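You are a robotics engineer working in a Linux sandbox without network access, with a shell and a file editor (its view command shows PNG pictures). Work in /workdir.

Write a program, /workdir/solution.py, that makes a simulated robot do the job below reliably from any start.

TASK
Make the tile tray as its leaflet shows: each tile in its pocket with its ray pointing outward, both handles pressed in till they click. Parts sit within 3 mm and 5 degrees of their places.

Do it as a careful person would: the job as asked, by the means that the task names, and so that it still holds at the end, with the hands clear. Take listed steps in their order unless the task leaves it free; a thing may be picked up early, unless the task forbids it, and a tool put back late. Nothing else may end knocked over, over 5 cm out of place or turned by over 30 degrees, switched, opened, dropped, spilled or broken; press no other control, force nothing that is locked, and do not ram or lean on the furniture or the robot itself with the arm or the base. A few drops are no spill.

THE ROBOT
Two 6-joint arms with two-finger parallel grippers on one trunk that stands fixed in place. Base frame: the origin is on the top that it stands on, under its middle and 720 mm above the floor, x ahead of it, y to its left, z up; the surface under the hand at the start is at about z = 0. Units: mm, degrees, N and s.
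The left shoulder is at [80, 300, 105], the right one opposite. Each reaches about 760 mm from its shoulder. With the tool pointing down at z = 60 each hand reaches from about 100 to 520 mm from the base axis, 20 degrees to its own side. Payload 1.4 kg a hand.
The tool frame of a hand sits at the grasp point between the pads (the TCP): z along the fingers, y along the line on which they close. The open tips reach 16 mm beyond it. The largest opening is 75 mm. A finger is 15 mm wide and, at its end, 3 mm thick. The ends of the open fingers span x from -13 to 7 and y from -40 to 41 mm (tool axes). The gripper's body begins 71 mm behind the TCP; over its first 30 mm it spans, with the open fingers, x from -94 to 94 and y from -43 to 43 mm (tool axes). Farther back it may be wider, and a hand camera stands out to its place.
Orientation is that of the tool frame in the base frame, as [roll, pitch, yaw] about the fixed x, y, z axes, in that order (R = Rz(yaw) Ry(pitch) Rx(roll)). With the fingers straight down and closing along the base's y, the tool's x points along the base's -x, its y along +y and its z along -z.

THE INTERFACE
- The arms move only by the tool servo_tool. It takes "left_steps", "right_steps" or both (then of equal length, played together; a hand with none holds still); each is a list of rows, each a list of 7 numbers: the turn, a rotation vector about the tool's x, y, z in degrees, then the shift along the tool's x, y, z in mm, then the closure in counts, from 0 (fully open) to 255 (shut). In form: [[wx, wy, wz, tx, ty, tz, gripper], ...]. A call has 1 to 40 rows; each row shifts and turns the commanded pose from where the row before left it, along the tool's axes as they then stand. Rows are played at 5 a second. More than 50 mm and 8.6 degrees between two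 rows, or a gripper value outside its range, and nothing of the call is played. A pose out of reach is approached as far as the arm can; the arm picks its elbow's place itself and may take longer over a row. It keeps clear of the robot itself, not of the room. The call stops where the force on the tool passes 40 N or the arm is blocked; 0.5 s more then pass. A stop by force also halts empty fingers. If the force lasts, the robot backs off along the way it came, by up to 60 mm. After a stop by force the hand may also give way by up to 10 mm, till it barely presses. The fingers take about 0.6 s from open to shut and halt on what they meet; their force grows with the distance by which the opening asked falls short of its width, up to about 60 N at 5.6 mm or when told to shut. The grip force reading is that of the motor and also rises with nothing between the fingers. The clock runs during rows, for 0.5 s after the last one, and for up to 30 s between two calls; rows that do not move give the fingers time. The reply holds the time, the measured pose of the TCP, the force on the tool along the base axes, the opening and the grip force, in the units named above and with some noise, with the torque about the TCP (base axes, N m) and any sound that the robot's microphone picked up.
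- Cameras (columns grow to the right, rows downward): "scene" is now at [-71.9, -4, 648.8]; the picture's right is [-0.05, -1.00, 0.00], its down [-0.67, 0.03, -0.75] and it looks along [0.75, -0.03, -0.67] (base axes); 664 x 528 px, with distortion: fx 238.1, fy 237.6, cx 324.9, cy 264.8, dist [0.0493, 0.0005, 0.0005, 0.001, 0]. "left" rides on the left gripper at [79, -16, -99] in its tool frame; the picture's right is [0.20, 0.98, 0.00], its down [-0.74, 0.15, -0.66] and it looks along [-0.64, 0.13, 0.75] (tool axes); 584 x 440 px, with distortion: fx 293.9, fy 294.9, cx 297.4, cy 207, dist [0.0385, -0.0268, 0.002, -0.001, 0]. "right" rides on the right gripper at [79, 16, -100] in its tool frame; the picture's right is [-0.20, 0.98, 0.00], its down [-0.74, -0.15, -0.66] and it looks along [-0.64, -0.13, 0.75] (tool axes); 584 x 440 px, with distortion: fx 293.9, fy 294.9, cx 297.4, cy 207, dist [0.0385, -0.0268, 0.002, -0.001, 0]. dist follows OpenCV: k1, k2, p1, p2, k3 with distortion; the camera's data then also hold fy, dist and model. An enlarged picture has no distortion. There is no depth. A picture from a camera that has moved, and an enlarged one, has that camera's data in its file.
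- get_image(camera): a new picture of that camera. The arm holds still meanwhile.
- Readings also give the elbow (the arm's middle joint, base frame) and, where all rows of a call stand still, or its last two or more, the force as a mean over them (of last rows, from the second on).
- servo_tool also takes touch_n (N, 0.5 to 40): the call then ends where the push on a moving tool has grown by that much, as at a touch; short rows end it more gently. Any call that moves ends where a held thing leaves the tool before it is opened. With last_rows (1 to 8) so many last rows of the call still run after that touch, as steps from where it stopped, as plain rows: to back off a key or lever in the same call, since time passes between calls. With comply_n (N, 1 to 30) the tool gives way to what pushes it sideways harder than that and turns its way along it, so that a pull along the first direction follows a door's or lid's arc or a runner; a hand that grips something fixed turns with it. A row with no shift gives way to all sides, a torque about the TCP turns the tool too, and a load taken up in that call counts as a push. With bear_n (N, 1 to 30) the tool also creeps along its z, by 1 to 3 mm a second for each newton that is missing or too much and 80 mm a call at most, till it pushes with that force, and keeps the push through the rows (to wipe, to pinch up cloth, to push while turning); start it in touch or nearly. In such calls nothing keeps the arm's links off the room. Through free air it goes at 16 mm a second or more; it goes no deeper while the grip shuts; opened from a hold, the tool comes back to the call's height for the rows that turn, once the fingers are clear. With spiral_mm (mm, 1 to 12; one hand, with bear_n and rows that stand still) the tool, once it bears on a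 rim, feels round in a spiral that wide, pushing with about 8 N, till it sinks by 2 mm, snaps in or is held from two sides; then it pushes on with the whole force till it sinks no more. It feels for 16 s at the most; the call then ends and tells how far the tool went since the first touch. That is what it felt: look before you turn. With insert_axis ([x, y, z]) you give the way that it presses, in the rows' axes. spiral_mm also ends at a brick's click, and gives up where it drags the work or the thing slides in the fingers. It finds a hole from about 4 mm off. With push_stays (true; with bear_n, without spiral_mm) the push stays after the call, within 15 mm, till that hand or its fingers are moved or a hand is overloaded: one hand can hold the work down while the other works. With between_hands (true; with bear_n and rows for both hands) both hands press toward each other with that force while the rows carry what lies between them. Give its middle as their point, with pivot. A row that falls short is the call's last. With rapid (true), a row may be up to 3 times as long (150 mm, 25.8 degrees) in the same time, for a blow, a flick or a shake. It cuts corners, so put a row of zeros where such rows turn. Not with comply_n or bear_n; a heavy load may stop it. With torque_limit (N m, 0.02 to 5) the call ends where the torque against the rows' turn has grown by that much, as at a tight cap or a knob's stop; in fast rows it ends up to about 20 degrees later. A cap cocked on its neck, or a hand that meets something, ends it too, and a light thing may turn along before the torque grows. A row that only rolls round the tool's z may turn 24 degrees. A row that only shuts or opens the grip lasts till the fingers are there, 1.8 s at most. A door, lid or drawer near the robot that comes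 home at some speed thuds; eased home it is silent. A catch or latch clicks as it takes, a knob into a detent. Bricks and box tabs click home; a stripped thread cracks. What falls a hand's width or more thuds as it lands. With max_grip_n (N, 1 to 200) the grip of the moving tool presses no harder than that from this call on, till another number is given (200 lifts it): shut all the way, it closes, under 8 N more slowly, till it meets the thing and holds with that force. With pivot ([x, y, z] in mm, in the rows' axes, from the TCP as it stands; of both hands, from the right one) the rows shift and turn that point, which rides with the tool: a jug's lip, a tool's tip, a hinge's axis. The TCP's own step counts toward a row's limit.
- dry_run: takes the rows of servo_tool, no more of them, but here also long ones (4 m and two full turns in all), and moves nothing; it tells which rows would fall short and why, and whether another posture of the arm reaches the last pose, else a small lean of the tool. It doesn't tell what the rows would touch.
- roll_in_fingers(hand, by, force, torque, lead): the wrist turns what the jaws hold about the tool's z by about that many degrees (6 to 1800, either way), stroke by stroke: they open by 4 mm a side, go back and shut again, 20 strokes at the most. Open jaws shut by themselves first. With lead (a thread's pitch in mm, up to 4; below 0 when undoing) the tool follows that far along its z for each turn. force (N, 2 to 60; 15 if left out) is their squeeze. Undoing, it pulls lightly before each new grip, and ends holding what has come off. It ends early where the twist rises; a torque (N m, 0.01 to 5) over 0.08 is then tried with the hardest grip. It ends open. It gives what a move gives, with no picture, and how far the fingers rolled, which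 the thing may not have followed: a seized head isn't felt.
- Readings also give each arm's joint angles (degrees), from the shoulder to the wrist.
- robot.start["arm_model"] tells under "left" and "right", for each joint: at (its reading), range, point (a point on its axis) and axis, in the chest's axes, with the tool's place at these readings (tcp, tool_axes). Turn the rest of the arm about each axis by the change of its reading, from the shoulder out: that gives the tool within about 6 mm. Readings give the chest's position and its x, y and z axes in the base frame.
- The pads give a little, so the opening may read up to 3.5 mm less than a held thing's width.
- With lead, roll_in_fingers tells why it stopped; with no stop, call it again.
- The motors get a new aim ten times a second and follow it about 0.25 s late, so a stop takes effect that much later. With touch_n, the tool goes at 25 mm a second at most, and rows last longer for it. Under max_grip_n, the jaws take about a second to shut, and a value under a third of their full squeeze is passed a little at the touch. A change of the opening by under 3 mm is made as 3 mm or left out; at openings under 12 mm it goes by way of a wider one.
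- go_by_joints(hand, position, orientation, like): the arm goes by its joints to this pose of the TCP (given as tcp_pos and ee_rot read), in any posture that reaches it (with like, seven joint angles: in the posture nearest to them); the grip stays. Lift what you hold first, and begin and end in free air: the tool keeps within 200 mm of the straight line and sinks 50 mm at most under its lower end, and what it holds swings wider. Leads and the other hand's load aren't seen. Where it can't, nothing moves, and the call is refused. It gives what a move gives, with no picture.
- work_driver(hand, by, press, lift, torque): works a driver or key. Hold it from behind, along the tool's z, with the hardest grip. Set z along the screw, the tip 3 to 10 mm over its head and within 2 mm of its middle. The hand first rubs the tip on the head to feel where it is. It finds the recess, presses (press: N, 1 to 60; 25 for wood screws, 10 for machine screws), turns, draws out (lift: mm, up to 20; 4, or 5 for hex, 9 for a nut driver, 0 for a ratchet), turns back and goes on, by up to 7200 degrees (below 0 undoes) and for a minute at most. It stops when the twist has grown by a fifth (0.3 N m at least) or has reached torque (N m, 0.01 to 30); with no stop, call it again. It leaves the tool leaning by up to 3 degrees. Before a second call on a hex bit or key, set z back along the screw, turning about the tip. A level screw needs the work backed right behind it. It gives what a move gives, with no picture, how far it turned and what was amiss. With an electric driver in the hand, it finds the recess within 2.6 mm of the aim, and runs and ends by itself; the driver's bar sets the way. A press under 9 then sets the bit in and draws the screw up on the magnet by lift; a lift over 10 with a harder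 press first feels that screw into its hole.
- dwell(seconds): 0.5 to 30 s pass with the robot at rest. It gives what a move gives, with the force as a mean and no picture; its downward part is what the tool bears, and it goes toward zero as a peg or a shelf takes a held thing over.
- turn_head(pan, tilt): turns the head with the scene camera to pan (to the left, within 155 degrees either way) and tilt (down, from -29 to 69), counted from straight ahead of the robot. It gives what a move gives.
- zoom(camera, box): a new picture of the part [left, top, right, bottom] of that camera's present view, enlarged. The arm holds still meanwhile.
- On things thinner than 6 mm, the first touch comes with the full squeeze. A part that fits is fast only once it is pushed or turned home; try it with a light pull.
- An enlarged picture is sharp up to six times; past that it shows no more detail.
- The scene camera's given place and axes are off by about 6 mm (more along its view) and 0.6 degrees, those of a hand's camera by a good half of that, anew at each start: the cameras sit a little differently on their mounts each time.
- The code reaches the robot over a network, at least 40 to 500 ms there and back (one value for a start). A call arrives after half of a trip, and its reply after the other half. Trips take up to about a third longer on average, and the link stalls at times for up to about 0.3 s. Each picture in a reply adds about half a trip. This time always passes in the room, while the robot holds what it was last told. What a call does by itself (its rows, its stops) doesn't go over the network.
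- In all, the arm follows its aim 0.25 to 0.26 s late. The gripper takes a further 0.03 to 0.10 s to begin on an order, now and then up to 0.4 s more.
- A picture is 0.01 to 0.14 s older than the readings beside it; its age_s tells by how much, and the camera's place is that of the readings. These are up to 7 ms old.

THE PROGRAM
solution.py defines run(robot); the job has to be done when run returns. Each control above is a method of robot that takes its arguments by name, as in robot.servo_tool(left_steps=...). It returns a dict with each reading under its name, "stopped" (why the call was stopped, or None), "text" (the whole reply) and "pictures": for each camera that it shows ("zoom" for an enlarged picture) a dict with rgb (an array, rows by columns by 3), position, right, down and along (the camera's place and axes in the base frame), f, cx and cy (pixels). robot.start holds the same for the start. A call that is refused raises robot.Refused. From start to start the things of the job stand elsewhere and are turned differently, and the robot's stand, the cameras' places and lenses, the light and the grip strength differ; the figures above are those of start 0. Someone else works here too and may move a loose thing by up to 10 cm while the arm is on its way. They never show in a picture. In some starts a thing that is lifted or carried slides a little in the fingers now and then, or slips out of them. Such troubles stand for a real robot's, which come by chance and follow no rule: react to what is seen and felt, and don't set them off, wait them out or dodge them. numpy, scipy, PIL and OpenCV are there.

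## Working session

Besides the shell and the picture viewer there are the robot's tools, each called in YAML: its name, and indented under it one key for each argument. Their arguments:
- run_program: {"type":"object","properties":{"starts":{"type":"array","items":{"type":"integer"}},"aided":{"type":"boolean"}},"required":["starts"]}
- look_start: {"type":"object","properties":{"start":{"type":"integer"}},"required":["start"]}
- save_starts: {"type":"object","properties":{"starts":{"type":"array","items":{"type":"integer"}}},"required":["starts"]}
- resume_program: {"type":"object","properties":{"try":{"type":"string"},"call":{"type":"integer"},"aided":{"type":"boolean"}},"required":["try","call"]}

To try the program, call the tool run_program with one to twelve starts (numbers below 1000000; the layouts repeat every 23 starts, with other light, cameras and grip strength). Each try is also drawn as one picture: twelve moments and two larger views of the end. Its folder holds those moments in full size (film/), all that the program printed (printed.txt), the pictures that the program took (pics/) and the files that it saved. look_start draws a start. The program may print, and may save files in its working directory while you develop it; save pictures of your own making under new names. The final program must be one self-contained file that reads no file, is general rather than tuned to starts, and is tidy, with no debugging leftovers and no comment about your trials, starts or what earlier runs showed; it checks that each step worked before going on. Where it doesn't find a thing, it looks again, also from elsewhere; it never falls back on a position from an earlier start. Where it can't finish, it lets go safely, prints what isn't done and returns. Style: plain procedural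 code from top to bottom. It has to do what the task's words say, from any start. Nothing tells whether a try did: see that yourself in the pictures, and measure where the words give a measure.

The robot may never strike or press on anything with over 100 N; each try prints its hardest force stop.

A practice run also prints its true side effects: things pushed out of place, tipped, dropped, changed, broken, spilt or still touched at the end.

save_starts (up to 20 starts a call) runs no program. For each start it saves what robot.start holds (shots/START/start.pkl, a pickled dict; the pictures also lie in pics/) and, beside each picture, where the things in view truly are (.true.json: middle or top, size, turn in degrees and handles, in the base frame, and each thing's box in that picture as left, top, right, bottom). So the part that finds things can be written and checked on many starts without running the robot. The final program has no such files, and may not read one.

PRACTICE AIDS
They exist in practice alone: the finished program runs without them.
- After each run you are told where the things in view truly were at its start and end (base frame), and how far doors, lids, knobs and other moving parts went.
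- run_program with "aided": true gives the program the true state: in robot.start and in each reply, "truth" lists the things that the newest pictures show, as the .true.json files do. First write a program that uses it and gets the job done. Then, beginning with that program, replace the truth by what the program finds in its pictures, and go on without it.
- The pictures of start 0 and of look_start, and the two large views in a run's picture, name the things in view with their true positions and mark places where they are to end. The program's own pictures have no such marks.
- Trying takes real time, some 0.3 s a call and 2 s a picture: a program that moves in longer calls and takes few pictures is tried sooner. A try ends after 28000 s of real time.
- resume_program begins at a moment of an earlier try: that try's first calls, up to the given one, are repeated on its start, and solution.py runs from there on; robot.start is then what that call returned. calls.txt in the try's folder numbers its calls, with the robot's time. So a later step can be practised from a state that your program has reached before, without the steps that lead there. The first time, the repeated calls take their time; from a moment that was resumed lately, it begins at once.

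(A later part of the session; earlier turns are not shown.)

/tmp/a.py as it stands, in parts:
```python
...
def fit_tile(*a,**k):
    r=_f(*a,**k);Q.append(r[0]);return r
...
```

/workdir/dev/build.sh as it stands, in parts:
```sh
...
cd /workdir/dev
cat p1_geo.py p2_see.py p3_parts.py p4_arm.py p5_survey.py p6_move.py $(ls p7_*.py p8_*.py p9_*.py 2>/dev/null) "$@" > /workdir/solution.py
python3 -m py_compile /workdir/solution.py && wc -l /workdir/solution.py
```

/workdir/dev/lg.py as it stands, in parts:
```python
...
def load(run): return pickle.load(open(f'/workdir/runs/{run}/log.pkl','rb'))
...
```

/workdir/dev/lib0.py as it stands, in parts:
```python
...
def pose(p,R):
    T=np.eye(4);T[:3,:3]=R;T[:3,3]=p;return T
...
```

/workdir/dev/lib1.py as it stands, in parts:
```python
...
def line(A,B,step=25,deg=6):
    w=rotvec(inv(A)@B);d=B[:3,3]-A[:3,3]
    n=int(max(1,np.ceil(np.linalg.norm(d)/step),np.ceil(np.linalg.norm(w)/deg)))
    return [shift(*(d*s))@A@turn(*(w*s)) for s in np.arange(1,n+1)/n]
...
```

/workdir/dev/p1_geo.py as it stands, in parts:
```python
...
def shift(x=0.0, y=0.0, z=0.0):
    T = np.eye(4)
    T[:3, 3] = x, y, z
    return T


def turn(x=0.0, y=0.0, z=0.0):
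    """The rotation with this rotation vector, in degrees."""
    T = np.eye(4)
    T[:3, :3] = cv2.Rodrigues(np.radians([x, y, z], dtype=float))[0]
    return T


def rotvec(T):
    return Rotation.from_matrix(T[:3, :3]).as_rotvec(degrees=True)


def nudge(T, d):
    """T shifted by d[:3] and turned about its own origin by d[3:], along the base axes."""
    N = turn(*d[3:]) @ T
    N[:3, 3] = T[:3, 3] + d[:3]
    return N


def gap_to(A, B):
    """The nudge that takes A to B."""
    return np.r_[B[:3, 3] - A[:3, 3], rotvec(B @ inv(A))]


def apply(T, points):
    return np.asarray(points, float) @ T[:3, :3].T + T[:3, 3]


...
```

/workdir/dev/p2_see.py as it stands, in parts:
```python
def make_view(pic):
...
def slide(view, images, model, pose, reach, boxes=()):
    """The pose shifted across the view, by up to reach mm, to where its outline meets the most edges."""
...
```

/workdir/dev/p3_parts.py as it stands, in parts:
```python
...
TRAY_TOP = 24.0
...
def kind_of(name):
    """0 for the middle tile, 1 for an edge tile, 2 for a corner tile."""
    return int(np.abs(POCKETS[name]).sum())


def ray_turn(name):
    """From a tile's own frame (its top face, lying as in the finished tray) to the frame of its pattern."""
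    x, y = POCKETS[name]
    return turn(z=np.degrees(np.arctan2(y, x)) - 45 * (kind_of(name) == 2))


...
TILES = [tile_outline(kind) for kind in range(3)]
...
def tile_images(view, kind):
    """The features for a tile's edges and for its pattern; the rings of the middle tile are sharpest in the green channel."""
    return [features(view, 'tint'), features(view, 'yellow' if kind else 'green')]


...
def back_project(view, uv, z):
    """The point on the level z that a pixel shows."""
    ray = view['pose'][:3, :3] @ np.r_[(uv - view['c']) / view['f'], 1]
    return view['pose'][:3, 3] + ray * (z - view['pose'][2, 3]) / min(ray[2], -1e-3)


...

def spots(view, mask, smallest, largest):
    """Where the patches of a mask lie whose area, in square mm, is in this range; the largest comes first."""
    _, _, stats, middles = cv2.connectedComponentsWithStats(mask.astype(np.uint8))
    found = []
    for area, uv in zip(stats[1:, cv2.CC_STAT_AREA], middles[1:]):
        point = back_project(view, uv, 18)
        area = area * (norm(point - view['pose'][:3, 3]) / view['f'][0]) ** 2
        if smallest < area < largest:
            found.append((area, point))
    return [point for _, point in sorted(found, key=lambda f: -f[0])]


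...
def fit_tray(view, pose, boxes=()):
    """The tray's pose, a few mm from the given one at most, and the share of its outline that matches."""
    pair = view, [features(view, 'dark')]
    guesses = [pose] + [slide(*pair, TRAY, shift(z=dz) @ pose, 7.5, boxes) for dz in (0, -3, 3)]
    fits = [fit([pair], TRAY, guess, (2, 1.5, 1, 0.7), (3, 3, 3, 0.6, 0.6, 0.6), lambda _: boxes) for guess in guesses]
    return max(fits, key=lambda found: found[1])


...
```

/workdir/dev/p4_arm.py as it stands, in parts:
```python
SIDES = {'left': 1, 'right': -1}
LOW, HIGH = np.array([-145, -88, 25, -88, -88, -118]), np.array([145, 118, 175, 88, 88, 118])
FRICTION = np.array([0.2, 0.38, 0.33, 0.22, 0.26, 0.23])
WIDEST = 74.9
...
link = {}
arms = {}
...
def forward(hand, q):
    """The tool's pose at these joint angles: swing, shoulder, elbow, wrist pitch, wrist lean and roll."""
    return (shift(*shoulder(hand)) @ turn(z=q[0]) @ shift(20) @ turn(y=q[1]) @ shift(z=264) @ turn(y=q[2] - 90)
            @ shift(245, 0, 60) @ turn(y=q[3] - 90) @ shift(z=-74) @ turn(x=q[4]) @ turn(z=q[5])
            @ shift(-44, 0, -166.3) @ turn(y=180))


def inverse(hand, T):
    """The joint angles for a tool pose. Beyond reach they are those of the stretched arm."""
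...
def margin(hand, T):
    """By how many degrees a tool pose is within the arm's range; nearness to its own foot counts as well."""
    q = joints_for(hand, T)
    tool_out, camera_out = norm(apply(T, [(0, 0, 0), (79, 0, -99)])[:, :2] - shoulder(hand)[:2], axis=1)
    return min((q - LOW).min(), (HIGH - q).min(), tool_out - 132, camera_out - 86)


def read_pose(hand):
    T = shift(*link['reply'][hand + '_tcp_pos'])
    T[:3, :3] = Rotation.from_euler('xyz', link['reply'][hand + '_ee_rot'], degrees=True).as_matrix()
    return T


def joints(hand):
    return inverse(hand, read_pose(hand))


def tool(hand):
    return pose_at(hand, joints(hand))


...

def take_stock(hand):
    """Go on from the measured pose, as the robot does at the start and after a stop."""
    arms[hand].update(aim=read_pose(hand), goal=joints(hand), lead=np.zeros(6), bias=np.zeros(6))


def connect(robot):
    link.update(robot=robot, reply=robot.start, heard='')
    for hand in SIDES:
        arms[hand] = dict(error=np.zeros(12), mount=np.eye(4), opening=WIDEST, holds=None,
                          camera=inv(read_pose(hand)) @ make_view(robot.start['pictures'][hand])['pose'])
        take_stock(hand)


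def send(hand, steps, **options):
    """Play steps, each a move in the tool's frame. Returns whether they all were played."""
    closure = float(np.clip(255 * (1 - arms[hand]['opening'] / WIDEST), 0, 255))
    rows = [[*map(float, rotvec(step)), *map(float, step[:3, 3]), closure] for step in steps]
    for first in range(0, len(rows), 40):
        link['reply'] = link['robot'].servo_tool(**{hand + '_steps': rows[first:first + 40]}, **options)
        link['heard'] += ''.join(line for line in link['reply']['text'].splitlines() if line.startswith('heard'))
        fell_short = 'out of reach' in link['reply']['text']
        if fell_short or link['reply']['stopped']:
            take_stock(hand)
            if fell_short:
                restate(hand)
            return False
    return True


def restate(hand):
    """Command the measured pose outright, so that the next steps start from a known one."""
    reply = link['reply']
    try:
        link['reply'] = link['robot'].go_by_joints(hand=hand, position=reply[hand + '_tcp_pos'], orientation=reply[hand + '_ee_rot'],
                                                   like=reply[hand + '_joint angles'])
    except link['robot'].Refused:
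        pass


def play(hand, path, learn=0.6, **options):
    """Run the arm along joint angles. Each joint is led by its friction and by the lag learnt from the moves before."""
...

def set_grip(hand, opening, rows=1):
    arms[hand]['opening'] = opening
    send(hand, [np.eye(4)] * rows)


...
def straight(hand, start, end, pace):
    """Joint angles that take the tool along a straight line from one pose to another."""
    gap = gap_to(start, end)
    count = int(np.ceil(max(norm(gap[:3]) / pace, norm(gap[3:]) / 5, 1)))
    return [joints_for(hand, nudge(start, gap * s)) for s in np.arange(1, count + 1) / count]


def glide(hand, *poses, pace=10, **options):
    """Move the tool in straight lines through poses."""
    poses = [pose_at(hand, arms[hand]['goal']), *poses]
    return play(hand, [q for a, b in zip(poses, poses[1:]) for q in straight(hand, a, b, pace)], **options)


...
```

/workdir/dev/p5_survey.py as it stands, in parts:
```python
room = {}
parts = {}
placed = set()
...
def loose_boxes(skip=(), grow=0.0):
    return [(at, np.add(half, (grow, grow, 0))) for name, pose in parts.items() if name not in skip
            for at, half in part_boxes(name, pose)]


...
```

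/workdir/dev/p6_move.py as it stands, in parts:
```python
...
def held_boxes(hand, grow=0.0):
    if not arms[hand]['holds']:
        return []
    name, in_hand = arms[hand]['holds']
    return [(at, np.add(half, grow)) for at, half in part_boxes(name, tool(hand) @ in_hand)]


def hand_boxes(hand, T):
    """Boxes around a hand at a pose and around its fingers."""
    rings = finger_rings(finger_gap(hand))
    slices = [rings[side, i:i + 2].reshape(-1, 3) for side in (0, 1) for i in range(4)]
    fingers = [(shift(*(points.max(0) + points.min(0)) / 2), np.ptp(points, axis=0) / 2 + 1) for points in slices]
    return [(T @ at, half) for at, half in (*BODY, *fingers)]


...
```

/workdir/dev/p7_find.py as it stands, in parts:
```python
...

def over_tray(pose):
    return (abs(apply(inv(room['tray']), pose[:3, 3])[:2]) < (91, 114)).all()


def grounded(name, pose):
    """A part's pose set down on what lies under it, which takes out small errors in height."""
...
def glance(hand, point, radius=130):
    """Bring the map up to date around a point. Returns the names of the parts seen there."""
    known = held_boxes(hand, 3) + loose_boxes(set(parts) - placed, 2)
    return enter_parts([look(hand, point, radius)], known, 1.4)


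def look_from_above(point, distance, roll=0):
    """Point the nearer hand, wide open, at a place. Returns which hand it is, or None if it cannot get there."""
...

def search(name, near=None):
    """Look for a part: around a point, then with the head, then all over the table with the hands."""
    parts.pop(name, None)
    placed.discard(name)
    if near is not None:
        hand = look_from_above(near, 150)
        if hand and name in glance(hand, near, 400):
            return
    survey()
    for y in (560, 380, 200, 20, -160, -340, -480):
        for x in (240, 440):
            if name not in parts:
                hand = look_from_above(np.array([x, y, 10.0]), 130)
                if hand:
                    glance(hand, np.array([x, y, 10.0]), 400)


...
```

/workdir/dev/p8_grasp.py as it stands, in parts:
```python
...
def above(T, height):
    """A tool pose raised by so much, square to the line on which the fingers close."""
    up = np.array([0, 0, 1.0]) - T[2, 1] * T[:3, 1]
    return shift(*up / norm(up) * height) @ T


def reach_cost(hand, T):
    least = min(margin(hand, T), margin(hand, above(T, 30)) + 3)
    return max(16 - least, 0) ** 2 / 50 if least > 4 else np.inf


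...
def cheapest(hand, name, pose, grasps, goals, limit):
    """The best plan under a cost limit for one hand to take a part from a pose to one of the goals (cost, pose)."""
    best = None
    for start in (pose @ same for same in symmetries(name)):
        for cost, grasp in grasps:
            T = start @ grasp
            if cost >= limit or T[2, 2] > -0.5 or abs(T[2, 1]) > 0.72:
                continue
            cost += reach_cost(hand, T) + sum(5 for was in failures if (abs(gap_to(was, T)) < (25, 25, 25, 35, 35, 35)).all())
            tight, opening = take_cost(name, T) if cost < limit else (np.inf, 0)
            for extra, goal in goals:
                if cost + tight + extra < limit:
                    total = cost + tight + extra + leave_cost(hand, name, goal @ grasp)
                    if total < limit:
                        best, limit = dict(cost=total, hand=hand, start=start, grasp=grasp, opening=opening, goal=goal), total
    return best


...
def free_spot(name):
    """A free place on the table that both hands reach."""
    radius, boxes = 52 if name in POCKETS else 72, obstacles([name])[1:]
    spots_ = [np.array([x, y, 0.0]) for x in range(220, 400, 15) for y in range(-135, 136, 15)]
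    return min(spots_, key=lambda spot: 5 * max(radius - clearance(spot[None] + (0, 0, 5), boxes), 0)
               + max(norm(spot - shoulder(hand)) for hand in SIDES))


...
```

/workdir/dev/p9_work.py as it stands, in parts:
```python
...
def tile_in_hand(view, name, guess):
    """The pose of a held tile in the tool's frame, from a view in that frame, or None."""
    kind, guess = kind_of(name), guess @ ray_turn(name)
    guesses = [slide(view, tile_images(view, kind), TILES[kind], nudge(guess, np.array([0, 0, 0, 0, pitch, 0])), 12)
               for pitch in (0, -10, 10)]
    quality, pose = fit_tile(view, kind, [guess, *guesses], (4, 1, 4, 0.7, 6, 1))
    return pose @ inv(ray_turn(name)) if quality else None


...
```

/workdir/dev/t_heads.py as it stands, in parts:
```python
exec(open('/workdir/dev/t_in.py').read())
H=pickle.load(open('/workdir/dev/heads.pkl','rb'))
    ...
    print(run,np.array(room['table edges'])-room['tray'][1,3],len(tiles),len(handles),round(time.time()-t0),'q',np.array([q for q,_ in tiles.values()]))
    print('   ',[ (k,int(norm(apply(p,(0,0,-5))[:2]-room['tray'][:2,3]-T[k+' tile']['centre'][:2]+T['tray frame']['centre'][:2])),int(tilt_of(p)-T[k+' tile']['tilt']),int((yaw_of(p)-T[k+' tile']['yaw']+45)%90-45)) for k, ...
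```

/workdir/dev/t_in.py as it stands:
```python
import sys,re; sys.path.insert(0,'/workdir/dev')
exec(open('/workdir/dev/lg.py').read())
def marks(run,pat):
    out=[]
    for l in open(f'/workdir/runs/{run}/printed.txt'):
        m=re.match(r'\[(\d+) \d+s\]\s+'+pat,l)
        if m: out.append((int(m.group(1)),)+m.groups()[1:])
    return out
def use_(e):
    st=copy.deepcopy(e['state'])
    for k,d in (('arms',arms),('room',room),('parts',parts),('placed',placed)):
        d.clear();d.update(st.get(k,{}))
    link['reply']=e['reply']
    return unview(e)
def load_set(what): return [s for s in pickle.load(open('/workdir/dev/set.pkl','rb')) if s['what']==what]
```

```bash
cd /workdir/dev; cat > /tmp/b.py <<'E'
exec(open('/workdir/dev/t_in.py').read())
for s in load_set('held'):
    v=use_(s['a'])
    if not arms['left']['holds'] or s['b'] is None: continue
    name,ih=arms['left']['holds']
    v['pose']=inv(tool('left'))@v['pose']
    kind, guess = kind_of(name), ih @ ray_turn(name)
    guesses = [guess]+[slide(v, tile_images(v, kind), TILES[kind], nudge(guess, np.array([0, 0, 0, 0, pitch, 0])), 12) for pitch in (0, -10, 10)]
    fits=[fit_tile(v,kind,[g],(4,1,4,.7,6,1)) for g in guesses]
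    v=use_(s['b'])
    t={x['name']:x for x in s['b']['now']}
    if not(name+' tile' in t and 'tray frame' in t): continue
    best=max(fits,key=lambda f:f[0]); arms['left']['holds']=name,best[1]@inv(ray_turn(name))
    boxes = loose_boxes(grow=2.5) + held_boxes('left', 2.5) + hand_boxes('right', tool('right'))
    tray,share=fit_tray(v,room['tray'],boxes)
    tt=np.subtract(t[name+' tile']['centre'],t['tray frame']['centre'])-(0,0,7)
    out=[]
    for q,p in fits:
        if not q: out.append('-');continue
        p=p@inv(ray_turn(name));P=inv(tray)@tool('left')@p
        out.append((round(q,2),round(norm((apply(P,(0,0,-5))-tt)[:2]),1),gap_to(ih,p)[[0,2,4]].round(1)))
    es=[o[1] for o in out if o!='-']
    if max(es)>1.4 or '-' in out[:1]: print(s['run'][-1],s['n'],name,*[o if o=='-' else f'q{o[0]} e{o[1]} {o[2]}' for o in out],sep=' | ')
E
time python3 /tmp/b.py
```

```text
0 | 83 | blue | q1.79 e0.2 [ 2.2 -0.5 -1.9] | q1.79 e0.2 [ 2.2 -0.5 -1.9] | q1.79 e0.3 [ 2.2 -0.5 -2. ] | q1.57 e4.9 [-3.2  1.9  5.8]
0 | 195 | green | q1.81 e0.2 [ 0.1 -0.1  1.1] | q1.72 e0.9 [ 1.2 -0.7 -0.2] | q1.62 e3.6 [ 4.3 -1.6 -5.9] | q1.81 e0.2 [ 0.1 -0.1  1.2]
0 | 198 | green | q1.72 e0.3 [ 0.  -0.   0.4] | q1.73 e0.4 [-0.   0.1  0.3] | q1.62 e2.1 [ 2.8 -0.7 -4.4] | q1.71 e0.3 [ 0.  -0.   0.5]
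0 | 236 | pink | q1.81 e0.6 [ 0.3 -2.  -0.9] | q1.82 e0.6 [ 0.3 -2.1 -0.9] | q1.67 e0.3 [  0.5  -5.3 -10.1] | q1.56 e5.9 [-6.7  2.7  5.2]
0 | 240 | pink | q1.91 e0.5 [-0.8  0.6 -0.3] | q1.91 e0.5 [-0.8  0.6 -0.3] | q1.43 e3.4 [ 3.2 -0.9 -7. ] | q1.59 e6.5 [-7.7  5.4  5.4]
0 | 246 | pink | q1.91 e0.9 [ 0.4  0.1 -0.1] | q1.91 e0.9 [ 0.4  0.1 -0.1] | q1.91 e0.9 [ 0.5  0.1 -0.1] | q1.58 e4.4 [-5.3  2.8  7.5]
0 | 309 | purple | q1.97 e0.3 [ 1.1 -2.6  0.8] | q1.97 e0.3 [ 1.1 -2.6  0.8] | q1.97 e0.3 [ 1.1 -2.5  0.7] | q1.62 e7.6 [-6.3  3.8  3.8]
0 | 348 | purple | q1.94 e1.1 [0.2 1.5 0.9] | q1.94 e1.0 [0.3 1.5 0.9] | q1.32 e3.4 [ 3.  -5.5 -6.8] | -
0 | 353 | purple | q1.93 e0.8 [ 0.4 -0.5 -0. ] | q1.93 e0.8 [ 0.4 -0.5 -0. ] | q1.33 e5.5 [ 4.9 -1.  -9.8] | q1.92 e0.7 [ 0.5 -0.8  0.1]
0 | 388 | white | q1.85 e1.8 [0.2 0.4 0.2] | q1.85 e1.8 [0.2 0.4 0.2] | - | q1.85 e1.7 [0.2 0.4 0.2]
0 | 410 | red | q1.88 e1.9 [ 1.1 -1.1  1.3] | q1.88 e1.9 [ 1.1 -1.1  1.3] | q1.85 e1.9 [ 1.  -0.9  1.1] | q1.87 e2.0 [ 1.2 -1.2  1.4]
0 | 414 | red | q1.92 e1.6 [ 0.3 -0.3  0.3] | q1.92 e1.6 [ 0.3 -0.3  0.3] | q1.92 e1.6 [ 0.3 -0.2  0.3] | q1.93 e1.6 [ 0.3 -0.3  0.4]
1 | 181 | green | q1.78 e0.3 [-0.1 -0.2  0.4] | q1.78 e0.3 [-0.1 -0.2  0.3] | q1.64 e2.5 [ 2.5 -1.1 -4.5] | q1.76 e0.3 [-0.1 -0.3  0.5]
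1 | 191 | green | q1.81 e0.3 [-0.5  0.4 -0.1] | q1.81 e0.3 [-0.5  0.4 -0.2] | q1.73 e3.2 [ 3.5 -0.9 -7.4] | q1.79 e0.2 [-0.4  0.3  0. ]
1 | 220 | green | q1.53 e0.7 [0.  3.1 3.9] | q1.62 e4.6 [5.3 2.  2.3] | q1.62 e4.6 [5.3 2.  2.2] | q1.84 e0.3 [-0.2  4.7 10.2]
1 | 224 | green | q1.58 e0.7 [-1.4 -0.8  0.6] | q1.59 e0.7 [-1.4 -0.7  0.6] | q1.57 e5.0 [ 4.  -2.4 -2. ] | q1.77 e0.3 [-1.5  0.5  6.3]
1 | 227 | green | q1.51 e1.3 [ 0.7 -0.5 -1. ] | q1.8 e0.9 [0.3 1.5 5.4] | q1.45 e3.5 [ 5.1 -2.3 -9.5] | q1.8 e0.9 [0.3 1.5 5.5]
1 | 259 | green | q1.77 e0.3 [-0.2 -0.3  0.3] | q1.77 e0.3 [-0.2 -0.3  0.3] | q1.72 e2.2 [ 2.7  0.3 -8.9] | q1.78 e0.2 [-0.2 -0.4  0.5]
1 | 269 | green | q1.79 e0.3 [0.2 0.1 0.3] | q1.78 e0.3 [0.2 0.1 0.3] | q1.84 e1.5 [-0.8  2.4 -3.1] | q1.8 e0.3 [0.2 0.  0.4]
1 | 272 | green | q1.78 e0.5 [-0.1  0.2 -0. ] | q1.78 e0.5 [-0.1  0.2 -0. ] | q1.65 e3.5 [ 4.4 -1.9 -6.5] | q1.78 e0.5 [-0.1  0.2  0.1]
1 | 292 | green | q1.65 e2.0 [-0.4  1.5 -4.9] | q1.78 e0.2 [-2.7  2.5 -1.8] | q1.62 e1.9 [-0.5  1.7 -5.2] | q1.71 e0.3 [-2.6  2.3 -1.3]
1 | 296 | green | q1.8 e0.7 [-0.5  0.6 -0.2] | q1.62 e2.1 [ 3.  -2.3 -1.7] | q1.69 e2.0 [ 2.8 -2.1 -2.1] | q1.83 e0.6 [-0.3  0.3  0.2]
1 | 306 | green | q1.89 e0.7 [-0.2  0.  -1.8] | q1.88 e0.7 [-0.2  0.1 -1.8] | q1.58 e2.1 [ 2.2 -0.6 -4.2] | q1.87 e0.7 [-0.2  0.1 -1.6]
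1 | 370 | pink | q1.89 e1.2 [ 1.3 -0.6 -1. ] | q1.89 e1.3 [ 1.2 -0.4 -1.1] | q1.88 e1.3 [ 1.2 -0.4 -1.2] | q1.49 e5.5 [-4.   1.8  6.7]
1 | 380 | pink | q1.9 e1.0 [ 0.4 -0.6  0.2] | q1.9 e1.0 [ 0.4 -0.6  0.2] | q1.64 e2.4 [ 3.  -2.1 -2.9] | q1.57 e6.0 [-6.   3.6  6.4]
1 | 387 | pink | q1.85 e0.8 [-0.   0.2 -0.2] | q1.85 e0.8 [-0.   0.2 -0.2] | q1.55 e4.7 [ 5.2 -3.8 -4.1] | q1.51 e4.3 [-4.7  1.3  8.5]
1 | 407 | pink | q1.86 e0.3 [-0.6  2.3 -0.5] | q1.86 e0.3 [-0.6  2.3 -0.5] | q1.52 e4.9 [ -4.2   0.9 -14.6] | q1.84 e0.3 [-0.5  2.1 -0.4]
1 | 414 | pink | q1.88 e0.6 [ 0.1 -0.9 -0.2] | q1.88 e0.6 [ 0.1 -0.9 -0.2] | q1.88 e0.6 [ 0.  -0.8 -0.2] | q1.51 e4.6 [-4.8  0.7  8.3]
1 | 420 | pink | q1.85 e0.3 [0.1 0.3 0.3] | q1.85 e0.3 [0.1 0.3 0.3] | q1.6 e4.8 [ 5.5 -4.  -3.6] | q1.49 e4.6 [-5.   2.2  8.5]
1 | 442 | teal | q1.93 e1.6 [ 0.1 -2.9  2.6] | q1.93 e1.6 [ 0.1 -2.9  2.5] | q1.96 e1.2 [-0.2 -2.4  2.1] | q1.93 e1.6 [ 0.1 -2.9  2.6]
1 | 456 | teal | q1.93 e1.6 [ 0.2 -0.7  0. ] | q1.93 e1.6 [ 0.2 -0.7  0. ] | q1.95 e1.5 [ 0.1 -0.5 -0.2] | q1.93 e1.7 [ 0.2 -0.8  0.1]
1 | 495 | purple | q1.83 e1.1 [ 0.9 -1.  -0.1] | q1.81 e1.1 [ 0.9 -1.  -0.1] | q1.82 e1.1 [ 0.9 -1.  -0.2] | q1.6 e3.0 [-1.  -1.3  5.3]
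1 | 503 | purple | q1.83 e1.5 [-0.   0.4 -0. ] | q1.92 e3.1 [ 4.3 -4.1 -0.2] | q1.91 e3.1 [ 4.2 -4.1 -0.3] | q1.84 e1.5 [-0.   0.4  0.1]
1 | 534 | purple | q1.81 e0.9 [ 0.1 -0.2  0.3] | q1.81 e0.9 [ 0.1 -0.2  0.3] | q1.91 e2.2 [-0.9  2.3 -3. ] | q1.84 e0.8 [ 0.1 -0.2  0.3]
1 | 558 | purple | q1.85 e2.5 [-0.1 -1.  -0.8] | q1.85 e2.5 [-0.1 -1.  -0.8] | q1.85 e2.5 [-0.1 -1.  -0.8] | q1.85 e2.5 [-0.1 -1.1 -0.7]
1 | 566 | purple | q1.86 e0.5 [ 0.  -0.3  0.1] | q1.86 e0.5 [ 0.  -0.3  0.1] | q1.85 e2.1 [ 2.6 -2.9 -0. ] | q1.87 e0.5 [ 0.  -0.3  0.2]
1 | 576 | purple | q1.85 e1.5 [-0.   0.1  0.2] | q1.84 e1.4 [0.  0.  0.3] | q1.85 e1.5 [-0.   0.1  0.1] | q1.84 e1.4 [0.  0.  0.3]
1 | 616 | purple | q1.85 e2.3 [-0.7 -2.  -0.6] | q1.84 e2.3 [-0.7 -2.  -0.5] | q1.86 e2.3 [-0.7 -1.9 -0.6] | q1.85 e2.3 [-0.7 -2.  -0.5]
1 | 630 | purple | q1.85 e0.6 [-0.1 -0.4  0.1] | q1.85 e0.6 [-0.1 -0.4  0.1] | q1.81 e4.0 [ 4.3 -5.  -0.1] | q1.85 e0.6 [-0.1 -0.5  0.1]
1 | 641 | purple | q1.83 e1.2 [ 0.2  0.  -0.1] | q1.84 e1.2 [ 0.2  0.1 -0.1] | q1.93 e2.5 [-1.   2.6 -3.4] | q1.84 e1.1 [0.2 0.  0. ]
1 | 650 | purple | q1.83 e1.0 [ 0.  -0.1  0.4] | q1.83 e1.0 [ 0.  -0.1  0.4] | q1.93 e2.4 [-1.1  2.5 -3. ] | q1.83 e1.0 [ 0.1 -0.2  0.6]
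1 | 682 | purple | q1.84 e1.3 [-0.  -0.2  0. ] | q1.84 e1.3 [-0.  -0.2  0. ] | q1.84 e4.6 [ 5.4 -5.9 -0.1] | q1.84 e1.3 [-0.  -0.3  0.1]
1 | 696 | purple | q1.83 e1.0 [ 0.2 -0.4  0.1] | q1.83 e1.0 [ 0.2 -0.4  0.1] | q1.91 e2.4 [-0.9  2.2 -3.2] | q1.83 e1.0 [ 0.2 -0.4  0.2]
1 | 700 | purple | q1.86 e1.1 [-0.1 -0.   0.2] | q1.86 e1.1 [-0.1 -0.   0.2] | q1.91 e2.4 [-1.1  2.4 -3.1] | q1.83 e1.1 [-0.1 -0.   0.3]
1 | 703 | purple | q1.84 e1.1 [ 0.2 -0.2  0. ] | q1.85 e1.1 [ 0.2 -0.1  0. ] | q1.92 e2.2 [-0.8  2.3 -3.2] | q1.85 e1.1 [ 0.2 -0.2  0.1]
1 | 736 | purple | q1.84 e0.5 [-0.  -0.2  0.3] | q1.84 e0.5 [-0.  -0.2  0.3] | q1.9 e2.0 [-1.2  2.6 -3.4] | q1.84 e0.5 [ 0.  -0.3  0.4]
1 | 770 | white | q1.85 e0.7 [ 0.3 -0.1 -0.3] | q1.85 e0.7 [ 0.3 -0.1 -0.3] | q1.74 e6.8 [ 6.  -4.6 -4.3] | q1.55 e5.0 [-5.1  3.1  5.6]
1 | 856 | red | q1.96 e0.6 [-0.2 -0.3  0.5] | q1.96 e0.6 [-0.2 -0.3  0.5] | q1.94 e0.4 [-0.3 -0.   0.2] | q1.77 e2.3 [ 1.3 -3.4  3.9]
2 | 173 | blue | q1.8 e0.1 [ 1.9 -1.7 -0.6] | q1.8 e0.1 [ 1.9 -1.7 -0.6] | q1.79 e0.1 [ 1.8 -1.5 -0.7] | q1.63 e6.7 [-5.4  3.4  5.2]
2 | 182 | blue | q1.79 e0.4 [ 0.   0.2 -0.3] | q1.79 e0.4 [ 0.   0.2 -0.3] | q1.79 e0.4 [-0.   0.3 -0.4] | q1.48 e2.7 [-3.5 -0.7 10.3]
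2 | 281 | green | q1.76 e0.5 [ 0.7 -1.8  0.7] | q1.77 e0.5 [ 0.7 -1.7  0.6] | q1.84 e2.2 [-1.   2.  -3.7] | q1.76 e0.5 [ 0.7 -1.8  0.7]
2 | 287 | green | q1.67 e0.4 [ 0.1 -0.2 -0.3] | q1.66 e0.4 [ 0.1 -0.2 -0.3] | q1.59 e2.9 [ 3.1 -0.8 -5.1] | q1.66 e0.4 [ 0.1 -0.1  0. ]
2 | 386 | pink | q1.82 e1.2 [ 0.3 -0.5 -0.8] | q1.82 e1.2 [ 0.3 -0.5 -0.8] | q1.82 e1.1 [ 0.3 -0.4 -0.9] | q1.32 e3.4 [-5.3 -0.2 10.1]
2 | 396 | pink | q1.83 e2.6 [ 2.6 -3.   0. ] | q1.83 e2.6 [ 2.6 -3.   0. ] | q1.56 e3.5 [ 2.6 -7.6 -7.8] | q1.3 e4.3 [-4.7 -0.6 10.2]
2 | 402 | pink | q1.83 e0.5 [-1.3  1.6 -0.7] | q1.83 e0.5 [-1.3  1.6 -0.7] | q1.57 e3.4 [ 0.2 -4.4 -6.9] | q1.23 e2.8 [-2.5 -4.6 12.4]
2 | 405 | pink | q1.87 e1.4 [-0.1  1.  -0.7] | q1.87 e1.4 [-0.1  1.  -0.7] | q1.54 e3.4 [ 2.6 -7.1 -7.2] | -
2 | 415 | pink | q1.88 e0.5 [ 0.1 -0.2 -0. ] | q1.88 e0.5 [ 0.1 -0.2 -0. ] | q1.54 e3.6 [ 2.3 -7.8 -7.5] | -
2 | 434 | teal | q1.85 e1.0 [ 1.2 -1.8  0.8] | q1.81 e0.6 [ 0.3  0.2 -1.4] | q1.83 e1.8 [-0.5  1.9 -3.8] | q1.85 e1.7 [-0.4  1.8 -3.6]
2 | 444 | teal | q1.78 e0.2 [ 0.4 -0.1  0.3] | q1.86 e2.7 [-1.5  3.9 -4.7] | q1.86 e2.8 [-1.5  4.  -4.8] | q1.8 e0.2 [ 0.3 -0.1  0.3]
2 | 487 | purple | q1.96 e1.1 [ 2.4 -1.9  1.1] | q1.96 e1.1 [ 2.4 -1.9  1.1] | q1.95 e1.1 [ 2.4 -1.8  1. ] | q1.67 e7.8 [-6.1  6.7  2.3]
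2 | 641 | white | q1.83 e2.1 [ 1.8 -0.4  0.9] | q1.83 e2.2 [ 1.8 -0.6  1. ] | q1.84 e1.6 [1.4 0.2 0.5] | q1.81 e0.7 [ 0.2  2.1 -0.7]
2 | 646 | white | q1.86 e1.7 [-0.1  0.3  0.1] | q1.86 e1.7 [-0.1  0.3  0.1] | q1.47 e5.4 [ 2.3 -5.  -2.3] | q1.88 e1.6 [-0.2  0.4  0. ]
2 | 747 | red | q1.89 e1.4 [ 1.2 -1.7  0.9] | q1.89 e1.4 [ 1.2 -1.7  0.9] | q1.86 e1.4 [ 1.1 -1.4  0.6] | q1.87 e1.5 [ 1.3 -1.8  1. ]
2 | 755 | red | q1.89 e1.8 [-0.1 -0.   0.2] | q1.89 e1.8 [-0.1 -0.1  0.2] | q1.9 e1.8 [-0.1  0.   0.2] | q1.93 e1.8 [-0.1 -0.1  0.3]
2 | 764 | red | q1.93 e1.6 [ 0.  -0.3  0.1] | q1.93 e1.6 [ 0.  -0.3  0.1] | q1.91 e1.6 [ 0.  -0.2  0.1] | q1.95 e1.7 [ 0.1 -0.3  0.2]
3 | 108 | blue | q1.8 e0.4 [ 1.8 -1.3 -1. ] | q1.8 e0.4 [ 1.8 -1.3 -1. ] | q1.8 e0.4 [ 1.8 -1.2 -1.1] | q1.64 e6.4 [-5.2  3.3  4.8]
3 | 218 | green | q1.77 e0.5 [ 0.3 -0.3  0.2] | q1.77 e0.5 [ 0.3 -0.3  0.2] | q1.75 e1.2 [-0.3  1.  -2.1] | q1.52 e2.0 [2.2 0.6 6. ]
3 | 221 | green | q1.77 e0.6 [-0.2 -0.   0.1] | q1.77 e0.6 [-0.2 -0.   0.1] | q1.73 e3.2 [ 4.  -1.1 -7.3] | q1.75 e0.5 [-0.2 -0.1  0.2]
3 | 286 | green | q1.73 e0.7 [ 0.1 -0.2  0.1] | q1.73 e0.7 [ 0.1 -0.2  0. ] | q1.56 e1.7 [ 2.8 -1.1 -4.5] | q1.71 e0.7 [ 0.1 -0.3  0.1]
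3 | 291 | green | q1.73 e0.3 [0.4 0.1 0.3] | q1.74 e0.3 [0.4 0.2 0.2] | q1.54 e2.4 [ 3.5 -0.2 -6.6] | q1.74 e0.2 [0.4 0.1 0.3]
3 | 369 | pink | q1.8 e0.4 [-0.1 -0.7 -1.1] | q1.8 e0.4 [-0.1 -0.7 -1.1] | q1.71 e0.6 [-0.1 -3.  -7.9] | q1.55 e4.7 [-5.6  1.4  6.9]
3 | 374 | pink | q1.86 e0.3 [ 0.  -0.1 -0.1] | q1.86 e0.3 [ 0.  -0.1 -0.1] | q1.85 e0.2 [-0.  -0.  -0.2] | q1.56 e4.6 [-5.6  2.2  7.7]
3 | 381 | pink | q1.82 e0.8 [ 0.1 -0.3 -0.2] | q1.82 e0.8 [ 0.1 -0.3 -0.2] | q1.83 e0.7 [ 0.  -0.2 -0.2] | q1.6 e5.7 [-6.9  4.1  5.9]
3 | 444 | purple | q1.94 e0.9 [ 2.1 -2.6  0.7] | q1.94 e0.9 [ 2.1 -2.6  0.7] | q1.85 e2.7 [ 0.8 -0.  -2.4] | q1.68 e9.1 [-6.8  5.7  2. ]
3 | 479 | white | q1.87 e1.4 [ 0.1  0.  -0.1] | q1.87 e1.4 [ 0.1  0.  -0.1] | q1.54 e2.5 [  2.7   1.4 -10.5] | -
3 | 563 | red | q1.95 e0.5 [ 0.5 -0.3  0.6] | q1.95 e0.5 [ 0.5 -0.3  0.6] | q1.45 e5.3 [ 4.1 -0.4 -8.1] | q1.96 e0.5 [ 0.5 -0.3  0.6]
5 | 157 | orange | q1.86 e0.2 [-0.3 -1.1  0.3] | q1.86 e0.2 [-0.3 -1.1  0.3] | q1.85 e0.2 [-0.3 -1.   0.3] | q1.46 e5.1 [-6.   1.1  8.9]
5 | 206 | green | q1.72 e0.4 [0.3 0.  0.5] | q1.72 e0.4 [0.3 0.  0.5] | q1.78 e2.0 [ 2.3 -0.7 -2.9] | q1.72 e0.4 [ 0.3 -0.1  0.6]
5 | 213 | green | q1.77 e0.5 [-0.6  0.5  5.1] | q1.79 e0.5 [-0.6  0.5  5.1] | q1.72 e3.3 [ 3.   0.1 -3.4] | q1.78 e0.6 [-0.6  0.4  5.2]
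5 | 216 | green | q1.77 e0.8 [ 0.2 -0.1  0.2] | q1.77 e0.8 [ 0.3 -0.1  0.2] | q1.67 e2.9 [ 3.1  0.7 -9.3] | q1.77 e0.8 [ 0.2 -0.1  0.3]
5 | 448 | teal | q1.94 e0.4 [ 2.4 -1.3  0. ] | q1.94 e0.4 [ 2.4 -1.2 -0. ] | q1.93 e0.4 [ 2.3 -1.1 -0.2] | q1.58 e6.6 [-3.9  2.8  5.6]
5 | 501 | purple | q1.82 e1.2 [-0.5 -0.9  0.2] | q1.82 e1.2 [-0.5 -0.9  0.2] | q1.44 e3.0 [ 2.1 -0.3 -7.5] | -
5 | 508 | purple | q1.85 e0.3 [0.3 0.2 0.2] | q1.85 e0.3 [0.3 0.2 0.2] | q1.68 e3.2 [ 2.6 -0.4 -3.8] | -
5 | 513 | purple | q1.82 e0.9 [ 0.1 -0.2  0.2] | q1.82 e0.9 [ 0.1 -0.2  0.2] | q1.73 e5.8 [ 5.4 -5.8 -0.3] | q1.82 e0.8 [ 0.2 -0.3  0.3]
5 | 557 | white | q1.89 e1.6 [-0.5 -0.2 -0. ] | q1.88 e2.2 [-0.1 -0.8  0.2] | q1.48 e4.0 [ 0.1 -4.  -7.9] | -
5 | 567 | white | q1.84 e1.6 [-0.2  0.1 -0.2] | q1.84 e1.6 [-0.2  0.1 -0.2] | - | q1.83 e1.7 [-1.8  2.8 -1.5]
5 | 604 | white | q1.87 e0.7 [ 1.6 -0.7  0.4] | q1.87 e0.7 [ 1.6 -0.7  0.4] | q1.87 e0.7 [ 1.6 -0.6  0.3] | q1.86 e2.4 [ 2.7 -3.   2.7]
5 | 789 | white | q1.86 e1.4 [ 2.4 -0.5  0.4] | q1.86 e1.4 [ 2.4 -0.5  0.4] | q1.83 e0.5 [ 1.3  2.  -2.5] | q1.86 e1.5 [ 2.4 -0.6  0.5]
5 | 824 | red | q1.87 e0.3 [ 0.7 -2.1  1.4] | q1.87 e0.3 [ 0.7 -2.1  1.4] | q1.87 e0.2 [ 0.7 -2.   1.2] | q1.68 e8.7 [-7.9  6.9  2.6]
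5 | 861 | red | q1.87 e0.7 [ 2.  -0.9  0.9] | q1.87 e0.7 [ 2.  -0.8  0.9] | q1.91 e0.8 [ 1.1  1.  -1.4] | q1.47 e5.3 [-1.1 -2.2 10.8]
5 | 898 | red | q1.86 e0.7 [ 2.4 -0.9  0.9] | q1.87 e0.7 [ 2.4 -0.8  0.8] | q1.75 e3.5 [ 5.2 -3.  -0.9] | q1.85 e0.8 [ 2.4 -0.9  1. ]
5 | 935 | red | q1.86 e0.5 [ 3.6 -1.5  0.9] | q1.86 e0.4 [ 3.5 -1.5  0.9] | q1.87 e0.4 [ 3.5 -1.4  0.7] | q1.7 e8.2 [-5.3  7.7  2.1]
5 | 972 | red | q1.86 e1.8 [ 3.8 -1.1  1.1] | q1.85 e1.8 [ 3.8 -1.1  1.1] | q1.91 e0.4 [ 2.9  1.  -1.3] | q1.56 e5.3 [-2.2  2.9  6.6]
5 | 1009 | red | q1.85 e1.4 [ 1.2 -1.5  0.8] | q1.85 e1.4 [ 1.2 -1.5  0.8] | q1.94 e0.7 [ 0.8 -0.5 -0.4] | q1.65 e6.0 [-6.1  5.7  2.4]
5 | 1046 | red | q1.84 e1.4 [ 3.1 -1.1  1.3] | q1.84 e1.3 [ 3.1 -1.1  1.3] | q1.85 e1.3 [ 3.  -1.   1.1] | q1.7 e5.7 [-4.1  6.5  1.8]
5 | 1083 | red | q1.86 e1.6 [ 2.6 -0.   1.2] | q1.86 e1.6 [2.6 0.  1.2] | q1.86 e1.5 [2.6 0.  1.1] | q1.51 e5.2 [-3.2  3.7  7. ]
5 | 1120 | red | q1.87 e1.0 [ 2.1 -1.   1. ] | q1.87 e1.0 [ 2.1 -1.   1. ] | q1.87 e1.0 [ 2.1 -0.9  0.8] | q1.51 e5.7 [-3.6  2.2  7.3]
5 | 1157 | red | q1.87 e1.3 [ 2.6 -0.6  1.2] | q1.87 e1.2 [ 2.6 -0.5  1.2] | q1.87 e1.2 [ 2.6 -0.5  1.1] | q1.7 e6.0 [-4.5  7.1  1.6]
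real	0m35.411s
user	0m35.020s
sys	0m0.527s
```

```bash
cd /workdir; cp -r dev dev_bak2 2>/dev/null; rm -f dev_bak2/*.pkl; cd dev; python3 - <<'E'
import re
def sub(f,a,b):
    s=open(f).read(); assert s.count(a)==1,(f,a,s.count(a)); open(f,'w').write(s.replace(a,b))
# ---- p4
s=open('p4_arm.py').read()
i,j=s.index('def take_stock'),s.index('def set_grip')
s=s[:i]+'''def take_stock(hand):
    """Go on from the measured pose."""
    arms[hand].update(aim=read_pose(hand), goal=joints(hand), lead=np.zeros(6), bias=np.zeros(6))


def restate(hand):
    """Command the measured pose outright, so that the next steps start from a known one."""
    take_stock(hand)
    reply = link['reply']
    try:
        link['reply'] = link['robot'].go_by_joints(hand=hand, position=reply[hand + '_tcp_pos'], orientation=reply[hand + '_ee_rot'],
                                                   like=reply[hand + '_joint angles'])
    except link['robot'].Refused:
        pass


def connect(robot):
    link.update(robot=robot, reply=robot.start, heard='')
    for hand in SIDES:
        arms[hand] = dict(error=np.zeros(12), mount=np.eye(4), opening=WIDEST, holds=None,
                          camera=inv(read_pose(hand)) @ make_view(robot.start['pictures'][hand])['pose'])
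        take_stock(hand)


def send(hand, steps):
    """Play steps, each a move in the tool's frame. Returns whether they all were played."""
    closure = float(np.clip(255 * (1 - arms[hand]['opening'] / WIDEST), 0, 255))
    rows = [[*map(float, rotvec(step)), *map(float, step[:3, 3]), closure] for step in steps]
    for first in range(0, len(rows), 40):
        link['reply'] = link['robot'].servo_tool(**{hand + '_steps': rows[first:first + 40]})
        link['heard'] += ''.join(line for line in link['reply']['text'].splitlines() if line.startswith('heard'))
        if link['reply']['stopped'] or 'out of reach' in link['reply']['text']:
            for each in SIDES:
                restate(each)
            return False
    return True


def play(hand, path, learn=0.6):
    """Run the arm along joint angles. Each joint is led by its friction and by its lag, which is learnt from the moves
    through free air. Returns whether the arm got to the end."""
    arm, steps = arms[hand], []
    for q in [*path, path[-1]]:
        arm['lead'] = np.where(abs(q - arm['goal']) > 0.02, FRICTION * np.sign(q - arm['goal']), arm['lead'])
        led = np.clip(q + arm['lead'] + arm['bias'], LOW + 0.5, HIGH - 0.5)
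        steps.append(inv(arm['aim']) @ forward(hand, led))
        arm.update(aim=forward(hand, led), goal=q)
    if not send(hand, steps):
        return False
    if learn and abs(led - joints(hand)).max() > 3:
        restate(hand)
        return False
    arm['bias'] = np.clip(arm['bias'] + learn * (arm['goal'] - joints(hand)), -1.2, 1.2)
    return True


'''+s[j:]
s=s.replace('''def set_grip(hand, opening, rows=1):
    arms[hand]['opening'] = opening
    send(hand, [np.eye(4)] * rows)''','''def set_grip(hand, opening):
    arms[hand]['opening'] = opening
    send(hand, [np.eye(4)])''')
s=s.replace("def glide(hand, *poses, pace=10, **options):","def glide(hand, *poses, pace=10, learn=0.6):").replace("for q in straight(hand, a, b, pace)], **options)","for q in straight(hand, a, b, pace)], learn)")
open('p4_arm.py','w').write(s)
E
cat > /tmp/c.py <<'E'
exec(open('/workdir/dev/t_in.py').read())
# distribution of commanded - measured joints over free moves in run 018
for run in ('018_start0','018_start3'):
    L=load(run)
    link.update(reply=None)
    aim={}
    out=[]
    for x in L:
        if 'reply' not in x or 'left_tcp_pos' not in x['reply']: continue
        link['reply']=x['reply']
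        for h in SIDES:
            if h not in aim: aim[h]=None
        if x['call']=='servo_tool':
            h='left' if 'left_steps' in x['kw'] else 'right'
            if aim[h] is None: aim[h]=read_pose(h); continue
            for r in x['kw'][h+'_steps']:
                aim[h]=aim[h]@(shift(*r[3:6])@turn(*r[:3]))
            out.append(np.r_[x['n'],len(x['kw'][h+'_steps']),h=='left',inverse(h,aim[h])-joints(h)])
    o=np.array(out);d=o[:,3:]
    for hh in (1,0):
        dd=d[o[:,2]==hh]; print(run,hh,np.percentile(abs(dd-np.median(dd,0)),[50,90,97],axis=0),np.median(dd,0))
E
python3 /tmp/c.py; python3 - <<'E'
import pickle
s=pickle.load(open('/workdir/shots/0/start.pkl','rb'))
print([ (j.get('range')) for j in s['arm_model']['left']['joints']] if 'joints' in s['arm_model']['left'] else s['arm_model']['left'])
E
```

```text
018_start0 1 [[0.16 0.27 0.38 0.34 0.16 0.22]
 [0.45 1.13 1.1  0.99 0.48 0.58]
 [0.6  1.42 1.4  1.34 0.61 0.73]] [-0.16  0.91 -0.   -0.39  0.22 -0.02]
018_start0 0 [[0.15 0.68 0.62 0.41 0.21 0.27]
 [0.37 1.05 1.55 0.94 0.44 0.74]
 [0.56 1.3  1.79 1.2  0.67 0.9 ]] [ 1.    0.48 -0.41  0.02  0.32 -0.7 ]
018_start3 1 [[0.21 0.43 0.47 0.24 0.3  0.25]
 [0.56 1.1  1.18 0.92 0.78 0.61]
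 [0.78 1.47 1.66 1.64 0.97 0.82]] [-0.88 -0.44  0.11  0.1   0.28  0.22]
018_start3 0 [[0.26 0.49 0.52 0.41 0.35 0.24]
 [0.53 1.05 1.31 0.87 0.74 0.56]
 [0.73 1.26 1.55 1.11 0.99 0.67]] [-0.48 -0.25 -0.54  0.59  0.16  0.15]
{'at': [0.55, 24.79, 0.0, 77.04, 78.25, 89.63, 0.47], 'range': [[-148.0, 173.0], [-88.0, 118.0], [0.0, 0.0], [2.0, 175.0], [-88.0, 88.0], [2.0, 178.0], [-118.0, 118.0]], 'point': [[60.0, 300.0, -40.9], [80.0, 299.8, 0.0], [80.0, 299.8, 0.0], [190.7, 298.7, 239.7], [442.8, 296.3, 248.2], [482.2, 295.9, 174.1], [442.6, 296.1, 138.9]], 'axis': [[0.0, 0.0, -1.0], [0.0096, 1.0, 0.0], [0.0, 0.0, 0.0], [0.0096, 1.0, 0.0], [0.0096, 1.0, 0.0], [1.0, -0.0096, -0.0016], [0.0016, 0.0065, 1.0]], 'slides': [False, False, False, False, False, False, False], 'tcp': [398.4, 295.3, 7.9], 'tool_axes': [[-1.0, 0.0013, 0.0016], [0.0013, 1.0, -0.0065], [-0.0016, -0.0065, -1.0]]}
```

```bash
cd /workdir/dev; python3 - <<'E'
def sub(f,a,b):
    s=open(f).read(); assert s.count(a)==1,(f,a,s.count(a)); open(f,'w').write(s.replace(a,b))
sub('p4_arm.py','.max() > 3:','.max() > 4:')
sub('p9_work.py','''    kind, guess = kind_of(name), guess @ ray_turn(name)
    guesses = [slide(view, tile_images(view, kind), TILES[kind], nudge(guess, np.array([0, 0, 0, 0, pitch, 0])), 12)
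               for pitch in (0, -10, 10)]
    quality, pose = fit_tile(view, kind, [guess, *guesses], (4, 1, 4, 0.7, 6, 1))
''','''    kind, guess, spread = kind_of(name), guess @ ray_turn(name), (4, 1, 4, 0.7, 6, 1)
    quality, pose = fit_tile(view, kind, [guess], spread)
    if quality < 1.7:
        slid = [slide(view, tile_images(view, kind), TILES[kind], nudge(guess, np.array([0, 0, 0, 0, pitch, 0])), 12)
                for pitch in (0, -10, 10, -20, 20)]
        quality, pose = fit_tile(view, kind, [guess, *slid], spread)
''')
# heights over the tray
sub('p3_parts.py','''        point = back_project(view, uv, 18)
        area''','''        point = back_project(view, uv, TRAY_TOP + 10)
        point = point if over_tray(point) else back_project(view, uv, 18)
        area''')
sub('p7_find.py','''def over_tray(pose):
    return (abs(apply(inv(room['tray']), pose[:3, 3])[:2]) < (91, 114)).all()


''','')
sub('p3_parts.py','''def spots(''','''def over_tray(point):
    return (abs(apply(inv(room['tray']), point)[:2]) < (91, 114)).all()


def spots(''')
s=open('p7_find.py').read().replace('over_tray(pose)','over_tray(pose[:3, 3])');open('p7_find.py','w').write(s)
sub('p7_find.py','''    for y in (560, 380, 200, 20, -160, -340, -480):
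        for x in (240, 440):
            if name not in parts:
                hand = look_from_above(np.array([x, y, 10.0]), 130)
                if hand:
                    glance(hand, np.array([x, y, 10.0]), 400)
''','''    right, left = room['table edges']
    points = [np.array([x, y, 10.0]) for y in np.linspace(left - 130, right + 130, 7) for x in (240, 440)]
    if near is not None:
        points.sort(key=lambda point: norm(point - near))
    for point in points:
        hand = name not in parts and look_from_above(point, 130, roll)
        if hand:
            glance(hand, point, 400)
''')
sub('p7_find.py','def search(name, near=None):','def search(name, roll):')
sub('p7_find.py','''    """Look for a part: around a point, then with the head, then all over the table with the hands."""
    parts.pop(name, None)
    placed.discard(name)
    if near is not None:
        hand = look_from_above(near, 150)
''','''    """Look for a part: around where it was, then with the head, then all over the table with the hands."""
    near = parts.pop(name)[:3, 3] if name in parts else None
    if near is not None:
        hand = look_from_above(near, 150, roll)
''')
sub('p8_grasp.py','''    least = min(margin(hand, T), margin(hand, above(T, 30)) + 3)
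    return max(16 - least, 0) ** 2 / 50 if least > 4 else np.inf
''','''    """How near a pose is to the end of the arm's range, and to poses at which this part's tries have failed."""
    least = min(margin(hand, T), margin(hand, above(T, 30)) + 3)
    failed = sum((abs(gap_to(was, T)) < (25, 25, 25, 35, 35, 35)).all() for was in failures)
    return max(16 - least, 0) ** 2 / 50 + 5 * failed if least > 4 else np.inf
''')
sub('p8_grasp.py',''' + sum(5 for was in failures if (abs(gap_to(was, T)) < (25, 25, 25, 35, 35, 35)).all())''','')
sub('p8_grasp.py','''    spots_ = [np.array([x, y, 0.0]) for x in range(220, 400, 15) for y in range(-135, 136, 15)]
    return min(spots_, key''','''    grid = [np.array([x, y, 0.0]) for x in range(220, 400, 15) for y in range(-135, 136, 15)]
    return min(grid, key''')
E
grep -n "placed" p*.py
```

```text
p5_survey.py:5:placed = set()
p7_find.py:28:            found[min(free, key=lambda name: apart.get(name, 30) + 1000 * (name in placed and apart[name] > 30))] = pose
p7_find.py:30:        if name not in held and not (name in placed and norm(pose[:2, 3] - parts[name][:2, 3]) < 20):
p7_find.py:31:            placed.discard(name)
p7_find.py:41:    for name in set(parts) - placed:
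p7_find.py:48:    known = held_boxes(hand, 3) + loose_boxes(set(parts) - placed, 2)
p8_grasp.py:39:    taken = [parts[handle][:3, 3] for handle in placed & set(HANDLES) - {name}]
p9_work.py:286:                placed.add(name)
```

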